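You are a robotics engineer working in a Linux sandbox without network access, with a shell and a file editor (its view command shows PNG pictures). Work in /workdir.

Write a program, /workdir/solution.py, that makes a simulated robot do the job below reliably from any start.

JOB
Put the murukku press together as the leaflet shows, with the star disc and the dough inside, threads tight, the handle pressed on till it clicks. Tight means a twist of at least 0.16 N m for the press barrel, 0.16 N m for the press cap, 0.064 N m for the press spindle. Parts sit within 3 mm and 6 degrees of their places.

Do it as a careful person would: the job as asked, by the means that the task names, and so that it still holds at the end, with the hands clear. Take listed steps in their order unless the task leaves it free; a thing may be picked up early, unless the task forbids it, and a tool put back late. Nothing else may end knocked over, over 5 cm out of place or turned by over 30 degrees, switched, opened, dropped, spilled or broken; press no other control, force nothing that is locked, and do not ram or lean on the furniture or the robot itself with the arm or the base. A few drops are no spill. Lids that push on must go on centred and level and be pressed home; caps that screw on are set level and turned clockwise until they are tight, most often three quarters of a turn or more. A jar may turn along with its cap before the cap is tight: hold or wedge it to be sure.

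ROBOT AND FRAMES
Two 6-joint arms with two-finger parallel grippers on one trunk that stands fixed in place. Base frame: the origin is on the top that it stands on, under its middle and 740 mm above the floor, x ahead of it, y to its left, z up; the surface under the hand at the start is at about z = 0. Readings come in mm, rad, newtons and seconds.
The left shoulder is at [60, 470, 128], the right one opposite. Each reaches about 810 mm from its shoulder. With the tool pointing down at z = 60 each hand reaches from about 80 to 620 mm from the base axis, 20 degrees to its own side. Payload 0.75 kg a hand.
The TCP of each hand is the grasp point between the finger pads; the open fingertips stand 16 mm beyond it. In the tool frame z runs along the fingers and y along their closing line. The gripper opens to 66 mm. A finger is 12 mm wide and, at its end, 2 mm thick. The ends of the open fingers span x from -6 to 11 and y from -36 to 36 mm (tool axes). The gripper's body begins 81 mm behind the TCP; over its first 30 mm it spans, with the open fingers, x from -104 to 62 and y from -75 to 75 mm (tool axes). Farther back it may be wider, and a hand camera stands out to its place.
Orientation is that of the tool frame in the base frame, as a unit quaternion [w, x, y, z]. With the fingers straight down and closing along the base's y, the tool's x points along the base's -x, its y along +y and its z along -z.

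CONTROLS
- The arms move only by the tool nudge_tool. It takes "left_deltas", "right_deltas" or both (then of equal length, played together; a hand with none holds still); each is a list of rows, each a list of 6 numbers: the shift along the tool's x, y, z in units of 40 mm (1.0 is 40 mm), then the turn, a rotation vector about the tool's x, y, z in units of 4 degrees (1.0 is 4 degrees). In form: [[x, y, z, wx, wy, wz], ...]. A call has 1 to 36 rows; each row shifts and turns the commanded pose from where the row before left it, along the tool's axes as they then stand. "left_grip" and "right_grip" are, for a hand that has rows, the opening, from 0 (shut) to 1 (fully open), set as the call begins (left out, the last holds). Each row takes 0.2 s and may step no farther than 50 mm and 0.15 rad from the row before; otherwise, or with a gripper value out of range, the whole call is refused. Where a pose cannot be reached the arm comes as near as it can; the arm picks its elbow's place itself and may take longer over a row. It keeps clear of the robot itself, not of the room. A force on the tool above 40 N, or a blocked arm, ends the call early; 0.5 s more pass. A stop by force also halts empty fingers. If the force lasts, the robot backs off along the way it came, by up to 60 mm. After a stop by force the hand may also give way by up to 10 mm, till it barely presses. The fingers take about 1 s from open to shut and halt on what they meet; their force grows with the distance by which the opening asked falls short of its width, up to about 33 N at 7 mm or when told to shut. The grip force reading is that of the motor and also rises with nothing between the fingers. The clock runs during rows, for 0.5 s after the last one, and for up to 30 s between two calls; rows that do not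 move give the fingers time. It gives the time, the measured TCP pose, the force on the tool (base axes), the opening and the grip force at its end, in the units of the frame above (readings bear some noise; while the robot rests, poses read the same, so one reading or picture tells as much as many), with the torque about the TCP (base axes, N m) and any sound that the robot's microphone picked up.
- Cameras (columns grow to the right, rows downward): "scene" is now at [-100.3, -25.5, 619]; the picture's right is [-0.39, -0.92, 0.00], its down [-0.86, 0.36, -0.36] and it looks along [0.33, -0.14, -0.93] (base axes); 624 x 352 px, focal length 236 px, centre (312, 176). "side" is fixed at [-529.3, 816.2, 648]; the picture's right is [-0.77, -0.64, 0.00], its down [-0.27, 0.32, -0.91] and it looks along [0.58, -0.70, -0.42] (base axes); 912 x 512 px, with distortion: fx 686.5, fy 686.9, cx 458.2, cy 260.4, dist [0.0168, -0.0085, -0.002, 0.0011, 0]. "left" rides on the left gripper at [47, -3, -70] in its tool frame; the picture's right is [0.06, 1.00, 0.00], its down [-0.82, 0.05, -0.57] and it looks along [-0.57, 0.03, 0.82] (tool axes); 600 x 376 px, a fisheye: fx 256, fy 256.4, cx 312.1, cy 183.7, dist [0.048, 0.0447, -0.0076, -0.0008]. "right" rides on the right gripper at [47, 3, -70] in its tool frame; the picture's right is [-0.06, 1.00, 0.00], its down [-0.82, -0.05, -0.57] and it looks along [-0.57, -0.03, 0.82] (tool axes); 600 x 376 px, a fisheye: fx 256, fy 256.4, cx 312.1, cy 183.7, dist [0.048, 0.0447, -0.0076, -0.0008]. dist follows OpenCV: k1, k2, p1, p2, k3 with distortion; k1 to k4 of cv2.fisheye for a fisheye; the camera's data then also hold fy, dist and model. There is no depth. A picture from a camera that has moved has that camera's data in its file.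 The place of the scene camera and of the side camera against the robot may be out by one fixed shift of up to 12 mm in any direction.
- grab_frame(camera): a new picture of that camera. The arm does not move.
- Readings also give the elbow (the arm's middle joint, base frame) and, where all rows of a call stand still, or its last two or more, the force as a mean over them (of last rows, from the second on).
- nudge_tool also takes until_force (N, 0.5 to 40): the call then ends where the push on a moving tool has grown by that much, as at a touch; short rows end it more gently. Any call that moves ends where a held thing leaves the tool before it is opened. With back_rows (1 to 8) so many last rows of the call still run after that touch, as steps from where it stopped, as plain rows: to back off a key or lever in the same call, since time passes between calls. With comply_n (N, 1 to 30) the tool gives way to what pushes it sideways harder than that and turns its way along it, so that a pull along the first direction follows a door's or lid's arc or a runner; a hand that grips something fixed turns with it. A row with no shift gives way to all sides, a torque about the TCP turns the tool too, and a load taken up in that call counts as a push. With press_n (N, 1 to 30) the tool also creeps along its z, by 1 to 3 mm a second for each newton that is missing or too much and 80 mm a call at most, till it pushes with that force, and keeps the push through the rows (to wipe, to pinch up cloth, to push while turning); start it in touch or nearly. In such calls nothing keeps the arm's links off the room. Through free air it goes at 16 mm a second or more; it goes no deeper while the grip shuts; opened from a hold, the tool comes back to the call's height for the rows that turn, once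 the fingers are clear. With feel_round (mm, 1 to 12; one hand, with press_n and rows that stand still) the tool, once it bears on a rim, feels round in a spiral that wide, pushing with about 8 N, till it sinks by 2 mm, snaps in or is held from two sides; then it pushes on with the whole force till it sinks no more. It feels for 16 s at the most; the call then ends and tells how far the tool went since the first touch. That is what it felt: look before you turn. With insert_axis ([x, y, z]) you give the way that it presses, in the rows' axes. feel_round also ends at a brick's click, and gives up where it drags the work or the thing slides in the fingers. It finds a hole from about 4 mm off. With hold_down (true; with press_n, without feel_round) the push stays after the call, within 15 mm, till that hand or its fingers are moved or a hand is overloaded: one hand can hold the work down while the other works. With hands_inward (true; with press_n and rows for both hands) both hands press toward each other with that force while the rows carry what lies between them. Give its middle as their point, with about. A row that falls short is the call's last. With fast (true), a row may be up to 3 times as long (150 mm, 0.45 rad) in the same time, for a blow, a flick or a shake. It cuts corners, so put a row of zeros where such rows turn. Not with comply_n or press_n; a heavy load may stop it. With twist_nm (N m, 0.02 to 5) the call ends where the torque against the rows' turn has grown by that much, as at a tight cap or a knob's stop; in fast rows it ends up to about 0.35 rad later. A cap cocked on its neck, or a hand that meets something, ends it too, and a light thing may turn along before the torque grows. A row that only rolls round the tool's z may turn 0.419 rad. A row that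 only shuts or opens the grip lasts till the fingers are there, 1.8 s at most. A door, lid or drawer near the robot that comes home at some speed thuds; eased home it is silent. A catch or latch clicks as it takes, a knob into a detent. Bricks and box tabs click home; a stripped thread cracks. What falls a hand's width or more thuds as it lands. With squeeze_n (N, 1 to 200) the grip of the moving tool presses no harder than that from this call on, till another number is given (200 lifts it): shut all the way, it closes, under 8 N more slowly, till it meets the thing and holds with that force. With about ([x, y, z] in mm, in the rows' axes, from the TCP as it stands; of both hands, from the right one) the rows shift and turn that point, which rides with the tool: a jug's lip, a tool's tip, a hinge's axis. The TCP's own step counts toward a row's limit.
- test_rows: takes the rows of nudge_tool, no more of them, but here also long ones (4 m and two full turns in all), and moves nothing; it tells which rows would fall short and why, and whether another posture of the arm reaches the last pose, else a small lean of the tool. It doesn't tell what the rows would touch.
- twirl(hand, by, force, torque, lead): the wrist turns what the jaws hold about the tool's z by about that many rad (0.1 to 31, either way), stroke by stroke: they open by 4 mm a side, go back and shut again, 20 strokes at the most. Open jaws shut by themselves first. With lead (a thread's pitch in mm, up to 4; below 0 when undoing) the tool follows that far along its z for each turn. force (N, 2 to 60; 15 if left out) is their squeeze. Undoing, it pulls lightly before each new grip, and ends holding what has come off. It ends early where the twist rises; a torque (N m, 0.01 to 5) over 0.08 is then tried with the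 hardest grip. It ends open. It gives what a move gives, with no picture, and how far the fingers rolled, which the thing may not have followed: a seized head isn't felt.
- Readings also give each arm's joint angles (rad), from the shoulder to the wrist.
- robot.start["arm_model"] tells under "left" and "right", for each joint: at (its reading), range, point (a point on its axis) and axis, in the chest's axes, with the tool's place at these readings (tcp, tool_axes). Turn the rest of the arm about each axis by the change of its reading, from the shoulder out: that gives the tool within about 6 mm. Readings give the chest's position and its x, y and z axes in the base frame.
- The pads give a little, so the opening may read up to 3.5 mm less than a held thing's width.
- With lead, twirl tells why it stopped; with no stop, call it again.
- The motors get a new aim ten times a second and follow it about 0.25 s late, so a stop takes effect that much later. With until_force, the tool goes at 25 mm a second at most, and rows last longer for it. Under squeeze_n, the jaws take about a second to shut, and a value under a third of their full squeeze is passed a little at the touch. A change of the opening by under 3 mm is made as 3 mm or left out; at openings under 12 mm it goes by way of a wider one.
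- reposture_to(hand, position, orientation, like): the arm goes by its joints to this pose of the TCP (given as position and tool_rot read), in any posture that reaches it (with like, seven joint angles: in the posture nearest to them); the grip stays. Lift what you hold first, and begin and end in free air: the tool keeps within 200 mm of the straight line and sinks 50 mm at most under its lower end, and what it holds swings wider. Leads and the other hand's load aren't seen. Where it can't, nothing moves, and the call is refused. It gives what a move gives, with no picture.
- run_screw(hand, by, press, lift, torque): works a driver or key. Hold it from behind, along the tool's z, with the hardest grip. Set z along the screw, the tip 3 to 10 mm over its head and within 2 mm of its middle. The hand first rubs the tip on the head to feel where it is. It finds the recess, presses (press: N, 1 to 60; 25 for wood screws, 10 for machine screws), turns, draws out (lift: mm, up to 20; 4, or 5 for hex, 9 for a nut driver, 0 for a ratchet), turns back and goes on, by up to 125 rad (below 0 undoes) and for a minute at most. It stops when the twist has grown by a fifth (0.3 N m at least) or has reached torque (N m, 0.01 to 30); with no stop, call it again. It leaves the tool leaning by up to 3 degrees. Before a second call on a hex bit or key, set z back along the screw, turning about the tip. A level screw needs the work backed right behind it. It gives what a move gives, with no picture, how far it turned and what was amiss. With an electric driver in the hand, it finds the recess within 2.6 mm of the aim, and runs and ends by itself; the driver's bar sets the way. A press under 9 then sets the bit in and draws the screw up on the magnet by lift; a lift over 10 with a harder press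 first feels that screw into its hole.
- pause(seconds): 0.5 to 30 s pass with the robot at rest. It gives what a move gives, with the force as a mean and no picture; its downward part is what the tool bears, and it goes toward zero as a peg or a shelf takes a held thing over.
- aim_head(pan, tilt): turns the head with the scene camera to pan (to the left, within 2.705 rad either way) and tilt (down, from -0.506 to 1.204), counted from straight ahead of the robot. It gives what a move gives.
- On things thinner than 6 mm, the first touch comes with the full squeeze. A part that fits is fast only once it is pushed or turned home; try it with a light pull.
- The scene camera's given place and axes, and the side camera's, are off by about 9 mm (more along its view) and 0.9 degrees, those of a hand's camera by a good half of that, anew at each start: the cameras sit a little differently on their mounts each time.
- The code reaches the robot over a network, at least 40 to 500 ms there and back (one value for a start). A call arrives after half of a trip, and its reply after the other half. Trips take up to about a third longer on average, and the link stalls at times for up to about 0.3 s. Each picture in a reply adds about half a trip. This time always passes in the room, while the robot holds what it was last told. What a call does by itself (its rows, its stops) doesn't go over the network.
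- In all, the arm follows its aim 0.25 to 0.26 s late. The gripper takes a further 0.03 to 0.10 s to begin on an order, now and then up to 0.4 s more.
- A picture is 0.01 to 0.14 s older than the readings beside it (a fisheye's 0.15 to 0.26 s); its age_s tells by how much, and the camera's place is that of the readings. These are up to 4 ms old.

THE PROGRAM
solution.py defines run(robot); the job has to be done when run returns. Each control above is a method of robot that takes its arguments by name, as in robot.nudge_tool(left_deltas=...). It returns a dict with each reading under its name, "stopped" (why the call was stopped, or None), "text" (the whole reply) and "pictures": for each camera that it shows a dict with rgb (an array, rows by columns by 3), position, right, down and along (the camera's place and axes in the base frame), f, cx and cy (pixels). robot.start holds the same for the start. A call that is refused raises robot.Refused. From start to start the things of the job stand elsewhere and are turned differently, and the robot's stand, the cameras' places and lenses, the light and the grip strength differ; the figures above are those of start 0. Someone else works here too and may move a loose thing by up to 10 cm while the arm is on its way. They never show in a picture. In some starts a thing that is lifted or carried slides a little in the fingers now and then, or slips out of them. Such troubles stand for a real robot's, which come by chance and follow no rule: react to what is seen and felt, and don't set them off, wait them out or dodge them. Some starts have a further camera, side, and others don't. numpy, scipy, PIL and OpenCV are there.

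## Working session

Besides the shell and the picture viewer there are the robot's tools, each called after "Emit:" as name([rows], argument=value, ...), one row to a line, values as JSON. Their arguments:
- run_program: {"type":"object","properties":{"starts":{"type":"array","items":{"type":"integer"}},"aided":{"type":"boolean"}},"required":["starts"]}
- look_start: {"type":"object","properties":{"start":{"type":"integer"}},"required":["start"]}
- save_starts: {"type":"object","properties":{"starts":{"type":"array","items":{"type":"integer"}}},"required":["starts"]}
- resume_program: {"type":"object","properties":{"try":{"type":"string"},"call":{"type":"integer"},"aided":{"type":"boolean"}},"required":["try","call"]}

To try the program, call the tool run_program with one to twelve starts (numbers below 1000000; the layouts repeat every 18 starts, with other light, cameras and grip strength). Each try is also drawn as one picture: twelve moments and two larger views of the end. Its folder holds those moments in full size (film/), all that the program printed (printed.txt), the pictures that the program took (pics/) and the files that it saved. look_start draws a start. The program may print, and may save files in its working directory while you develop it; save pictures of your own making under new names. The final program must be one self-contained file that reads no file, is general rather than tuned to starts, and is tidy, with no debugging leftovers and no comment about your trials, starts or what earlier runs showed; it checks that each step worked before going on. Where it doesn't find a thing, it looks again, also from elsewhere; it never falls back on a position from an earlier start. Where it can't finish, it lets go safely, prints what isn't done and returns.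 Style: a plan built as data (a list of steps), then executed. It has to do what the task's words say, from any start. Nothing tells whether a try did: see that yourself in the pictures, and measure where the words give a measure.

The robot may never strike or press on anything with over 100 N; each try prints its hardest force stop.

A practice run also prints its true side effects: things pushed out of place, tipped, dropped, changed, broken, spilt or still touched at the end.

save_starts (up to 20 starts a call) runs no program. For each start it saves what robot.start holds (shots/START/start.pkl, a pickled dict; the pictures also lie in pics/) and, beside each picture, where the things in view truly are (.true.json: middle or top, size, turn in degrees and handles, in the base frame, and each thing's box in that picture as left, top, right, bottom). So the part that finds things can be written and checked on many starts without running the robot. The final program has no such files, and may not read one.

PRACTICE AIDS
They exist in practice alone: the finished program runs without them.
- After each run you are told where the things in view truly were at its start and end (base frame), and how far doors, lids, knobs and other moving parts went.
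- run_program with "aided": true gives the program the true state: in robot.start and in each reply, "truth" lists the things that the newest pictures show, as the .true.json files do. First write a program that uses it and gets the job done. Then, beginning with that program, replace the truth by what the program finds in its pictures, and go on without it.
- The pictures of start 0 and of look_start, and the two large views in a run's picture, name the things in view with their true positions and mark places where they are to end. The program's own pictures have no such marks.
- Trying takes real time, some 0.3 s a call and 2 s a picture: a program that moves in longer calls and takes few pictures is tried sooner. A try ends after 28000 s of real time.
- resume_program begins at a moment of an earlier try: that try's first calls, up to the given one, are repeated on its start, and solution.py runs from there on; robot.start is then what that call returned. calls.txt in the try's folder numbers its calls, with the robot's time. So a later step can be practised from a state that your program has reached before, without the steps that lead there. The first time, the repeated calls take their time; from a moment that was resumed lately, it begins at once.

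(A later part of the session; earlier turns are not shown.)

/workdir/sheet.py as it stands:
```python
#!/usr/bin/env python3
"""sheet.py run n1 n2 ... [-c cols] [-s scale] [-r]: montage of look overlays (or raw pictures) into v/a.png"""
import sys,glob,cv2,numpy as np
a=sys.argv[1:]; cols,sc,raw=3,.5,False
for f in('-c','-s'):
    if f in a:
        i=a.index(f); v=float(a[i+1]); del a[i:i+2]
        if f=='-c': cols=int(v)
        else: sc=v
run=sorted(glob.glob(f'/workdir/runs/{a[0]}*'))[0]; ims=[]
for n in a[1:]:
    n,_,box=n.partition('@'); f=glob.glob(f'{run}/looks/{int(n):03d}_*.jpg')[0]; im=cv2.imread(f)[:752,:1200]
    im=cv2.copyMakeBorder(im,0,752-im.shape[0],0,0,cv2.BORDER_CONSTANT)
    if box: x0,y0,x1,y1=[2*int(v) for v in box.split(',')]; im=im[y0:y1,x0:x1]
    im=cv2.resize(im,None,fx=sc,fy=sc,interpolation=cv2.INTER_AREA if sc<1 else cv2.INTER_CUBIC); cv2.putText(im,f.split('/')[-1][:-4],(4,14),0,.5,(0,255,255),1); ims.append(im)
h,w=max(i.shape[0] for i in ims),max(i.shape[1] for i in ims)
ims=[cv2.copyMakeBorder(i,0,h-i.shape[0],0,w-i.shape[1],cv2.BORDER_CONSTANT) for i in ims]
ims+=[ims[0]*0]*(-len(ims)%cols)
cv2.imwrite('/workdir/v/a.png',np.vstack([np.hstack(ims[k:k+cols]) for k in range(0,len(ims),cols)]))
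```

```bash
cd /workdir && cat dev/show.sh && ls runs/079_start1004 | head -30 && dev/show.sh 079_start1004 85 230 170
```

```text
#!/bin/bash
# show.sh run from to [width]
awk -v a=$2 -v b=$3 '{n=-1; if($1 ~ /^[0-9]+$/) n=$1+0; else if($1=="LOOK"){split($2,x,"_"); n=x[1]+0} else if($1==">>>") n=substr($2,2)+0; if(n>=a&&n<=b) print}' $(ls -d /workdir/runs/$1* | head -1)/calls.log | sed -E 's/ (discH|spinH|sauc):[0-9.]+//g; s/ t=\[[^]]*\]//; s/nudge //; s/squeeze_n/sq/; s/^   LOOK /  L/' | cut -c1-${4:-230}
calls.log
calls.pkl
calls.txt
film
film.png
looks
pics
printed.txt
solution.py
state_0.pkl
state_12.pkl
state_45.pkl
state_471.pkl
state_521.pkl
state_80.pkl
  L085_left d=1.4/0.2 barr:0.54[1.8,3.5,-0.9] doug:0.97[2.9,3.3,-0.1] ring:0.95[3.4,2.5,0.5]
86 {left: 8} t=162.5 p=[222.9,223.7,114.8] f=[0.7,-1.0,0.9] w=65.8 g=0.0 
  L087_left d=0.2/0.1 barr:0.53[2.0,3.5,-1.0]
88 {left: 9} t=165.6 p=[222.8,223.5,93.8] f=[-1.3,0.2,-0.1] w=65.8 g=0.1 
  L089_left d=0.2/0.1 barr:0.56[2.2,3.5,-1.0]
90 {left: 1, left_grip: 0.0, sq: 200} t=167.9 p=[224.2,223.7,93.8] f=[-0.7,0.9,-0.2] w=49.5 g=28.8 
91 {left: 2} t=169.1 p=[224.2,223.7,93.8] f=[-0.2,0.5,0.2] w=49.5 g=29.2 
92 {left: 14} t=172.6 p=[223.3,224.6,149.6] f=[0.8,0.4,-0.6] w=49.9 g=0.1 
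  L093_left d=0.3/0.0 doug:0.91[0.9,-17.7,-3.1] ring:0.94[3.4,2.5,0.5] MISS barr(m0.76,c0.8)!
>>> @93 pick_up barrel est[-187.   148.5   54.4] t1.1 y75 turned=0.00 | barr@93 [228, 302] yaw-42 z-8 t57 ring@93 [124, 7] yaw-75 z0 t0
>>> @93 fetch barrel est[-187.   148.5   54.4] t1.1 y75 turned=0.00 | barr@93 [228, 302] yaw-42 z-8 t57 ring@93 [124, 7] yaw-75 z0 t0
  L094_scene d=0.3/0.0 hand:0.98[4.1,2.1,-0.3] cap:0.70[5.2,0.9,-0.2] pist:0.91[3.8,1.6,-0.9] ring:0.88[3.5,2.4,0.5] spin:0.90[4.0,2.0,-0.4] doug:0.57[-18.0,-5.7,9.0]MOVE
95 {left: 18} t=174.9 p=[223.8,223.9,150.4] f=[-0.1,0.5,-1.0] w=0.0 g=20.9 stopped in row 1 (left hand): the held thing left the tool; the commanded pose is now the measu
>>> @95 set the barrel into the ring: the barrel slipped out of the left hand
96 {left: 1, left_grip: 1.0, sq: 200} t=176.9 p=[223.1,223.5,150.0] f=[-0.4,-0.8,-0.6] w=66.0 g=0.0 
97 {left: 2} t=178.1 p=[223.1,223.5,150.0] f=[-1.1,-0.2,-0.1] w=66.0 g=0.0 
  L098_scene d=0.2/0.0 barr:0.48[-39.7,8.7,2.3]MOVED[-25,146,34][74,60,-75] hand:0.98[4.1,2.2,-0.3] cap:0.70[5.2,0.9,-0.2] pist:0.89[3.8,1.6,-0.9] ring:0.88[3.5,2.3,0.5] 
  L099_scene d=0.2/0.0 barr:0.48[-39.6,8.6,2.6] hand:0.98[4.1,2.2,-0.3] cap:0.70[5.2,0.9,-0.2] pist:0.88[3.8,1.6,-0.9] ring:0.88[3.5,2.3,0.5] spin:0.90[4.0,1.9,-0.4] doug
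100 {left: 1, left_grip: 1.0, sq: 200} t=182.0 p=[223.1,223.5,150.0] f=[0.1,0.2,0.7] w=66.0 g=0.0 
101 {left: 2} t=183.1 p=[223.1,223.5,150.0] f=[-0.2,0.0,0.9] w=66.0 g=0.0 
102 {left: 10} t=185.9 p=[191.9,319.6,148.9] f=[0.6,-0.8,-0.1] w=66.0 g=0.0 
  L103_left d=0.4/0.1 MISS barr(m0.90,c1.0,f0.18) doug(m1.03,c0.4,f0.12)
>>> @103 examine barrel est[-332.7  163.8   33.7] t86.9 y-24 turned=0.00 | barr@103 [229, 313] yaw3 z-5 t96 ring@103 [124, 7] yaw-75 z0 t0
104 {left: 5} t=188.9 p=[188.8,319.1,158.2] f=[-0.5,0.7,-0.6] w=66.0 g=0.1 
  L105_left d=0.2/0.0 MISS barr(m1.05,c0.9)! doug(m0.92,c0.4,f0.13)
106 {left: 31} t=197.7 p=[193.2,318.5,160.2] f=[1.4,-0.2,0.8] w=66.0 g=0.1 
  L107_left d=0.5/0.2 MISS barr(m1.24,c0.9,f0.33)! doug(m1.06,c0.7,f0.14)
108 {left: 33} t=207.1 p=[151.3,265.6,228.0] f=[-0.3,-0.3,-0.2] w=66.0 g=0.1 
  L109_scene d=0.2/0.0 barr:0.47[-43.1,9.5,-1.5]MOVED[-2,0,-7][-1,13,-2] hand:1.00[4.1,2.2,-0.3] cap:0.70[5.3,0.9,-0.2] pist:0.91[3.8,1.6,-0.9] ring:0.88[3.6,2.3,0.5] spi
110 {left: 1, left_grip: 1.0, sq: 200} t=209.2 p=[151.4,265.3,228.0] f=[-0.1,-0.4,-0.2] w=66.0 g=0.0 
111 {left: 2} t=210.3 p=[151.4,265.3,228.0] f=[0.8,-1.1,1.2] w=66.0 g=0.1 
112 {left: 10} t=213.1 p=[188.3,321.3,147.1] f=[1.7,0.4,0.5] w=66.0 g=0.0 
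  L113_left d=0.2/0.0 MISS barr(m0.90,c1.0,f0.17) doug(m0.98,c0.5,f0.14)
>>> @113 examine barrel est[-333.8  161.6   27. ] t84.0 y-27 turned=0.00 | barr@113 [229, 313] yaw3 z-5 t96 ring@113 [124, 7] yaw-75 z0 t0
114 {left: 15} t=218.1 p=[167.6,125.4,189.5] f=[0.1,-0.9,0.0] w=66.0 g=0.0 
  L115_left d=0.6/0.1 ring:0.85[3.5,2.3,0.5] cap:0.76[5.2,0.9,-0.3] spin:0.94[3.9,1.9,-0.4] hand:1.00[4.1,2.2,-0.3] MISS barr(m0.78,c0.7)!
116 {left: 36} t=228.2 p=[169.5,124.7,185.7] f=[0.6,-1.8,0.7] w=66.0 g=0.1 
117 {left: 1} t=229.2 p=[169.2,126.0,185.6] f=[-0.6,0.5,-1.4] w=66.0 g=0.0 
  L118_left d=0.7/0.2 MISS barr(m1.13,c1.0)! doug(m0.32,c0.6)
119 {left: 33} t=238.3 p=[151.2,265.3,227.0] f=[0.3,-0.9,-0.5] w=66.0 g=0.0 
120 {right: 12} t=241.5 p=[169.1,-142.1,191.4] f=[-0.9,-1.9,-1.3] w=66.0 g=0.1 
  L121_right d=0.9/0.1 pist:0.95[3.8,1.7,-0.9] barr:0.54[-98.8,-329.1,5.9]MOVED[-76,-355,-25][-41,14,18] spin:0.77[4.0,2.0,-0.4] hand:1.00[4.2,2.3,-0.3] MISS doug(m0.39,c
122 {right: 16} t=247.2 p=[193.9,-331.2,229.7] f=[0.3,1.7,1.7] w=66.0 g=0.0 
123 {left: 1, left_grip: 1.0, sq: 200} t=248.2 p=[151.2,265.3,227.0] f=[1.1,-1.7,0.2] w=66.0 g=0.1 
124 {left: 2} t=249.2 p=[151.2,265.3,227.0] f=[0.1,-0.9,0.0] w=66.0 g=0.1 
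125 {left: 20} t=254.0 p=[126.7,-21.6,149.4] f=[-0.4,1.9,-0.4] w=66.0 g=0.1 
  L126_left d=0.3/0.1 cap:0.83[5.2,1.0,-0.4] spin:0.83[4.0,2.1,-0.4] hand:1.00[4.2,2.3,-0.3] MISS barr(m0.70,c1.0)!
>>> @126 examine barrel est[-11.2  -5.1   2.6] t44.1 y-18 turned=0.00 | barr@126 [229, 313] yaw3 z-5 t96 ring@126 [124, 7] yaw-75 z0 t0
127 {left: 21} t=260.7 p=[151.5,266.7,228.8] f=[-0.6,0.1,-1.3] w=66.0 g=0.1 
128 {right: 33} t=268.2 p=[170.3,-139.4,192.6] f=[-0.8,-0.3,0.5] w=66.0 g=0.1 
  L129_right d=0.7/0.4 cap:0.77[5.4,1.0,-0.4] hand:0.93[4.3,2.3,-0.3] spin:0.74[4.1,2.0,-0.5] MISS barr(m1.00,c0.8)!
130 {right: 33} t=277.1 p=[192.2,-334.7,229.8] f=[1.2,0.6,0.7] w=66.0 g=0.0 
  L131_scene d=0.1/0.0 hand:1.00[4.3,2.3,-0.3] cap:0.70[5.4,1.0,-0.4] pist:0.92[3.9,1.7,-0.9] spin:0.90[4.1,2.0,-0.5] MISS barr(m0.73,c1.0)! doug(m0.34,c0.5)!
132 {left: 1, left_grip: 1.0, sq: 200} t=279.8 p=[151.5,266.6,228.8] f=[0.8,-0.4,0.9] w=66.0 g=0.1 
133 {left: 2} t=280.9 p=[151.5,266.6,228.8] f=[0.1,-0.5,-0.4] w=66.0 g=0.2 
134 {left: 10} t=283.7 p=[186.7,320.1,148.0] f=[-0.2,0.6,-0.2] w=66.0 g=0.0 
  L135_left d=0.4/0.0 MISS barr(m0.97,c1.0,f0.20) doug(m0.97,c0.4,f0.12)!
>>> @135 examine barrel est[-333.8  162.3   26. ] t83.0 y-29 turned=0.00 | barr@135 [229, 313] yaw3 z-5 t96 ring@135 [124, 7] yaw-75 z0 t0
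136 {left: 12} t=288.1 p=[91.4,255.4,227.7] f=[-0.4,-0.1,-0.1] w=66.0 g=0.1 
  L137_left d=0.4/0.1 barr:0.39[7.5,-1.9,-1.5]MOVED[48,-12,13][7,-40,4] cap:0.79[5.3,0.9,-0.4] spin:0.92[4.1,2.0,-0.5] ring:0.95[3.6,2.5,0.5] hand:0.95[4.3,2.2,-0.3] pist
138 {left: 1, left_grip: 1.0, sq: 200} t=290.7 p=[91.3,255.4,227.7] f=[-1.1,-0.9,-0.9] w=66.0 g=0.0 
139 {left: 2} t=291.9 p=[91.3,255.4,227.7] f=[0.1,-1.0,-0.2] w=66.0 g=0.1 
140 {left: 13} t=295.3 p=[236.9,307.3,149.2] f=[-0.4,-0.3,-0.2] w=66.0 g=0.0 
  L141_left d=0.4/0.1 barr:0.44[8.1,-1.5,-4.1]
142 {left: 1, left_grip: 1.0, sq: 200} t=297.3 p=[236.9,307.4,149.2] f=[-0.5,0.0,0.2] w=66.0 g=0.0 
143 {left: 2} t=298.4 p=[236.9,307.4,149.2] f=[-0.1,0.4,0.6] w=66.0 g=0.0 
144 {left: 11} t=301.3 p=[228.9,352.0,146.6] f=[1.4,-0.9,-0.9] w=66.0 g=0.0 
  L145_left d=0.2/0.1 MISS barr(m1.12,c1.0,f0.26) doug(m0.86,c0.7,f0.03)!
>>> @145 examine barrel est[-318.1  238.7   36.6] t93.4 y-75 turned=0.00 | barr@145 [229, 313] yaw3 z-5 t96 ring@145 [124, 7] yaw-75 z0 t0
146 {left: 24} t=308.1 p=[90.7,255.8,227.3] f=[0.3,-0.4,-0.9] w=66.0 g=0.1 
  L147_left d=0.2/0.1 MISS barr(m1.23,c1.0,f0.27)! doug(m1.10,c0.7,f0.29)!
148 {left: 33} t=317.4 p=[153.3,265.5,228.5] f=[0.1,0.4,0.9] w=66.0 g=0.0 
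149 {right: 11} t=320.4 p=[88.9,-270.1,229.6] f=[-0.3,-0.3,-0.2] w=66.0 g=0.0 
  L150_right d=0.8/0.1 cap:0.77[5.0,0.8,-0.4] barr:0.43[-84.4,-269.1,34.6]MOVED[-146,-345,-17][-63,96,8] hand:0.97[4.1,2.1,-0.3] pist:0.97[3.5,1.7,-0.9] spin:0.87[3.9,2.0
151 {right: 11} t=324.9 p=[192.5,-332.9,231.1] f=[0.2,0.2,0.1] w=66.0 g=0.1 
152 {left: 1, left_grip: 1.0, sq: 200} t=325.8 p=[153.4,265.9,228.5] f=[0.7,-0.1,-0.1] w=66.0 g=0.1 
153 {left: 2} t=326.9 p=[153.4,265.9,228.5] f=[1.1,0.6,-0.1] w=66.0 g=0.0 
154 {left: 17} t=331.1 p=[140.9,39.6,165.5] f=[-0.2,2.8,-1.4] w=66.0 g=0.0 
  L155_left d=0.6/0.1 cap:0.85[5.0,0.8,-0.4] spin:0.88[3.9,2.0,-0.5] hand:1.00[4.1,2.1,-0.3] MISS barr(m0.63,c1.0)!
156 {left: 1, left_grip: 1.0, sq: 200} t=333.5 p=[141.0,39.7,165.6] f=[-0.8,3.0,-1.3] w=66.0 g=0.0 
157 {left: 2} t=334.6 p=[141.0,39.7,165.6] f=[-0.9,2.5,-0.6] w=66.0 g=0.1 
158 {left: 13} t=338.0 p=[136.7,-111.5,206.1] f=[-0.5,1.0,-1.3] w=66.0 g=0.3 
  L159_left d=0.6/0.1 cap:0.78[5.0,0.9,-0.5] hand:1.00[4.1,2.1,-0.3] MISS barr(m0.55,c1.0)!
>>> @159 examine barrel est[96.6  4.5 34. ] t29.4 y-73 turned=0.00 | barr@159 [229, 313] yaw3 z-5 t96 ring@159 [124, 7] yaw-75 z0 t0
160 {left: 24} t=344.6 p=[151.4,266.3,227.8] f=[-1.0,-0.2,-2.2] w=66.0 g=0.1 
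161 {right: 36} t=352.6 p=[90.8,-269.6,230.0] f=[-0.1,-1.1,-0.6] w=66.0 g=0.0 
162 {right: 6} t=354.5 p=[88.8,-269.2,230.0] f=[0.5,-0.1,0.0] w=66.0 g=0.1 
  L163_right d=0.3/0.3 cap:0.76[4.9,0.9,-0.5] hand:0.91[4.1,2.1,-0.3] MISS barr(m0.84,c1.0)!
164 {right: 36} t=363.9 p=[193.3,-332.2,230.3] f=[0.8,2.0,0.3] w=66.0 g=0.1 
165 {right: 6} t=365.9 p=[194.6,-334.3,230.2] f=[-0.3,-0.8,0.1] w=66.0 g=0.1 
  L166_scene d=0.1/0.0 cap:0.67[4.9,0.9,-0.5] hand:1.00[4.1,2.1,-0.3] pist:0.92[3.4,1.7,-0.9] ring:0.88[3.4,2.5,0.5] MISS barr(m1.33,c0.6)! doug(m0.40,c0.6)!
167 {left: 10} t=370.4 p=[252.0,276.3,228.4] f=[0.4,-1.2,0.6] w=66.0 g=0.0 
  L168_left d=0.7/0.1 MISS barr(m1.17,c0.8)!
169 {left: 31} t=379.0 p=[250.9,276.0,226.3] f=[1.0,-1.1,0.0] w=66.0 g=0.0 
  L170_left d=0.2/0.1 MISS doug(m0.83,c0.5,f0.16)!
171 {left: 33} t=387.7 p=[152.7,266.4,227.9] f=[0.8,-1.7,0.3] w=66.0 g=0.1 
172 {right: 8} t=390.1 p=[243.5,-284.1,230.8] f=[-0.6,-0.3,-0.9] w=66.0 g=0.2 
  L173_right d=0.7/0.2 hand:0.90[4.0,2.1,-0.4] barr:0.48[-186.4,-409.7,26.2]MOVED[-128,-18,-24][-29,30,6] cap:0.87[4.8,0.9,-0.5]
174 {right: 8} t=393.7 p=[194.9,-334.6,230.1] f=[0.3,1.0,-1.2] w=66.0 g=0.1 
175 {left: 1, left_grip: 1.0, sq: 200} t=394.6 p=[152.7,266.4,227.9] f=[0.0,-1.5,0.0] w=66.0 g=0.0 
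176 {left: 2} t=395.7 p=[152.7,266.4,227.9] f=[0.8,-1.6,0.2] w=66.0 g=0.0 
177 {left: 25} t=401.5 p=[38.4,-103.1,186.2] f=[0.5,-3.6,1.1] w=66.0 g=0.0 
  L178_left d=0.8/0.2 cap:0.69[4.8,1.0,-0.5] hand:0.96[4.0,2.1,-0.4] spin:0.86[3.7,2.1,-0.5] MISS barr(m0.67,c1.0)!
>>> @178 examine barrel est[  80.4 -123.8   10.5] t15.6 y-73 turned=0.00 | barr@178 [229, 313] yaw3 z-5 t96 ring@178 [124, 7] yaw-75 z0 t0
179 {left: 25} t=408.3 p=[151.4,266.9,228.0] f=[-0.3,-1.5,1.1] w=66.0 g=0.0 
180 {right: 33} t=415.7 p=[242.7,-284.2,229.9] f=[-2.0,-0.4,-1.0] w=66.0 g=0.1 
  L181_right d=0.6/0.3 MISS barr(m0.48,c1.0)!
182 {right: 33} t=424.4 p=[196.3,-335.8,230.5] f=[0.7,-0.6,-0.1] w=66.0 g=0.1 
  L183_scene d=0.1/0.0 hand:0.98[3.9,2.2,-0.4] cap:0.67[4.7,1.0,-0.5] ring:0.88[3.2,2.6,0.5] spin:0.95[3.7,2.1,-0.5] MISS barr(m0.87,c1.0)! doug(m0.36,c0.6)!
>>> @183 set the barrel into the ring: the barrel is nowhere to be seen
  L184_scene d=0.1/0.0 hand:0.98[3.9,2.2,-0.4] cap:0.67[4.7,1.0,-0.5] ring:0.90[3.2,2.6,0.5] spin:0.95[3.7,2.1,-0.5] MISS barr(m1.07,c1.0)! doug(m0.35,c0.5)!
  L185_scene d=0.1/0.0 hand:1.00[3.9,2.2,-0.4] cap:0.67[4.7,1.0,-0.5] ring:0.90[3.3,2.6,0.5] spin:0.90[3.7,2.1,-0.5] MISS barr(m1.12,c1.0)! doug(m0.34,c0.6)!
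  L186_scene d=0.1/0.0 hand:0.98[3.9,2.2,-0.4] cap:0.67[4.7,1.0,-0.5] ring:0.90[3.3,2.6,0.5] spin:0.90[3.6,2.1,-0.5] MISS barr(m0.87,c1.0)! doug(m0.36,c0.5)!
187 {right: 22} t=434.9 p=[43.7,-106.7,163.1] f=[0.6,-0.7,-0.5] w=66.0 g=0.1 
  L188_right d=0.8/0.1 spin:0.82[3.5,2.2,-0.5] ring:0.91[3.1,2.6,0.6] MISS barr(m0.66,c0.8)! doug(m0.41,c0.7)!
189 {right: 36} t=445.7 p=[40.8,-106.4,186.9] f=[-0.5,-0.5,1.1] w=66.0 g=0.0 
190 {right: 8} t=447.9 p=[40.5,-104.5,162.8] f=[-0.7,1.0,1.5] w=66.0 g=0.0 
  L191_right d=0.9/0.2 cap:0.62[4.4,1.0,-0.5] spin:0.83[3.4,2.2,-0.5] pist:0.85[3.0,1.9,-0.9] hand:0.89[3.6,2.2,-0.4] MISS barr(m1.00,c0.4)!
192 {right: 35} t=457.1 p=[146.2,-277.7,231.1] f=[1.5,0.8,-0.6] w=66.0 g=0.1 
  L193_scene d=0.1/0.0 hand:0.98[3.6,2.2,-0.4] cap:0.67[4.4,1.0,-0.5] ring:0.90[3.0,2.6,0.6] spin:0.90[3.4,2.2,-0.5] MISS barr(m0.86,c1.0)! doug(m0.35,c0.6)!
194 {left: 12} t=461.9 p=[169.4,125.5,187.8] f=[0.0,-0.7,0.2] w=66.0 g=0.0 
  L195_left d=0.3/0.1 ring:0.86[3.1,2.6,0.5] MISS barr(m0.95,c0.5)!
196 {left: 31} t=471.2 p=[170.4,123.6,187.8] f=[1.0,-1.8,0.3] w=66.0 g=0.0 
  L197_left d=0.6/0.1 MISS barr(m0.71,c1.0)! doug(m0.29,c0.7)!
198 {left: 33} t=480.0 p=[201.8,329.0,227.8] f=[0.9,0.3,-0.5] w=66.0 g=0.1 
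199 {right: 12} t=483.2 p=[167.9,-139.5,192.0] f=[0.2,-0.4,-0.4] w=66.0 g=0.1 
  L200_right d=0.6/0.1 pist:0.95[3.0,1.9,-0.9] barr:0.63[-98.6,-310.0,-13.2]MOVED[95,139,-27][54,-28,61] spin:0.80[3.4,2.2,-0.5] hand:1.00[3.7,2.2,-0.4] MISS doug(m0.38,c
201 {right: 12} t=487.9 p=[145.4,-276.6,229.1] f=[0.5,0.6,0.9] w=66.0 g=0.1 
202 {left: 1, left_grip: 1.0, sq: 200} t=488.9 p=[201.8,329.0,227.8] f=[0.2,-0.1,-0.8] w=66.0 g=0.1 
203 {left: 2} t=490.0 p=[201.8,329.0,227.8] f=[0.4,0.4,0.4] w=66.0 g=0.1 
204 {left: 25} t=495.7 p=[127.2,-2.0,147.2] f=[-0.3,2.6,-0.8] w=66.0 g=0.2 
  L205_left d=0.3/0.1 cap:0.88[4.4,1.0,-0.5] spin:0.94[3.5,2.2,-0.5] hand:0.97[3.7,2.1,-0.4] MISS barr(m0.56,c1.0)!
>>> @205 examine barrel est[-28.5   4.2 -17.1] t43.1 y-4 turned=0.00 | barr@205 [229, 313] yaw3 z-5 t96 ring@205 [124, 7] yaw-75 z0 t0
206 {left: 25} t=503.1 p=[203.2,326.6,227.1] f=[-0.1,-0.1,-0.1] w=66.0 g=0.0 
207 {right: 36} t=511.1 p=[168.8,-139.4,192.7] f=[0.1,-2.5,-1.3] w=66.0 g=0.0 
208 {right: 4} t=512.6 p=[168.8,-138.5,192.5] f=[-1.1,0.5,-0.3] w=66.0 g=0.0 
  L209_right d=0.6/0.1 cap:0.72[4.4,1.0,-0.5] hand:0.92[3.7,2.1,-0.4] spin:0.70[3.5,2.2,-0.5] MISS barr(m1.03,c0.8)!
210 {right: 36} t=522.3 p=[145.0,-278.1,229.5] f=[1.0,0.9,1.2] w=66.0 g=0.1 
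211 {right: 4} t=523.8 p=[144.9,-278.4,229.4] f=[0.4,1.3,0.3] w=66.0 g=0.1 
  L212_scene d=0.1/0.0 hand:1.00[3.7,2.1,-0.4] cap:0.67[4.4,1.0,-0.5] pist:0.91[3.0,1.9,-0.9] spin:0.95[3.5,2.1,-0.5] doug:0.57[-18.5,-5.8,9.0] ring:0.80[5.3,3.4,0.5] MIS
213 {left: 1, left_grip: 1.0, sq: 200} t=526.5 p=[203.2,326.7,227.1] f=[-0.1,-1.4,-0.3] w=66.0 g=0.0 
214 {left: 2} t=527.6 p=[203.2,326.7,227.1] f=[-0.4,-0.7,0.1] w=66.0 g=0.1 
215 {left: 9} t=530.1 p=[238.8,305.1,148.9] f=[-0.5,1.7,-0.9] w=66.0 g=0.1 
  L216_left d=0.3/0.1 barr:0.41[11.6,-5.5,-1.3]
>>> @216 examine barrel est[-206.6  168.7   15.3] t77.6 y162 turned=0.00 | barr@216 [229, 313] yaw3 z-5 t96 ring@216 [124, 7] yaw-75 z0 t0
217 {left: 1, left_grip: 1.0, sq: 200} t=533.0 p=[238.8,305.1,148.9] f=[-1.6,0.1,-0.1] w=66.0 g=0.0 
218 {left: 2} t=534.1 p=[238.8,305.1,148.9] f=[-0.3,0.3,-0.8] w=66.0 g=0.0 
219 {left: 16} t=538.0 p=[235.1,243.1,116.0] f=[-0.1,0.0,-0.2] w=66.0 g=0.1 
  L220_left d=0.3/0.1 MISS barr(m1.08,c1.0,f0.34) doug(m0.53,c0.3)
221 {left: 8} t=541.8 p=[233.7,296.7,62.8] f=[-0.9,0.8,-0.5] w=66.0 g=0.0 
  L222_left d=0.3/0.0 MISS barr(m1.09,c1.0,f0.30)
223 {left: 8} t=545.4 p=[234.8,313.3,46.5] f=[0.1,-0.1,-0.1] w=66.0 g=0.0 
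  L224_left d=0.4/0.0 MISS barr(m1.11,c1.0,f0.32)
>>> @224 set the barrel into the ring: the barrel cannot be made out
225 {left: 4} t=548.0 p=[234.9,300.1,59.5] f=[-1.0,-0.1,-1.5] w=66.0 g=0.1 
226 {left: 4} t=549.5 p=[234.5,286.7,73.8] f=[0.4,0.0,-2.6] w=66.0 g=0.0 
  L227_scene d=0.1/0.0 hand:0.95[3.7,2.1,-0.4] cap:0.67[4.4,1.0,-0.5] barr:0.50[-49.8,22.8,-3.1]MOVED[-78,34,23][-21,3,-29] pist:0.93[3.0,1.9,-0.9] ring:0.90[4.2,2.5,0.5]
  L228_scene d=0.1/0.0 hand:0.98[3.7,2.1,-0.4] cap:0.67[4.4,1.0,-0.5] barr:0.49[-50.1,23.0,-3.0] pist:0.89[3.0,1.9,-0.9] ring:0.93[4.0,2.4,0.5] spin:0.90[3.5,2.1,-0.5] do
229 {left: 1, left_grip: 1.0, sq: 200} t=553.3 p=[234.5,286.6,73.8] f=[-0.4,0.1,-2.1] w=66.0 g=0.1 
230 {left: 2} t=554.4 p=[234.5,286.6,73.8] f=[0.1,0.4,-2.5] w=66.0 g=0.0 
```

```bash
cd /workdir && python3 sheet.py 079_start1004 93 98@0,0,312,176 103 137 141 216 -c 2 -s 1.2; ls v
```

```text
a.png
b.png
c.png
leaf.png
scenes0.png
scenes1.png
scenes2.png
sides.png
```

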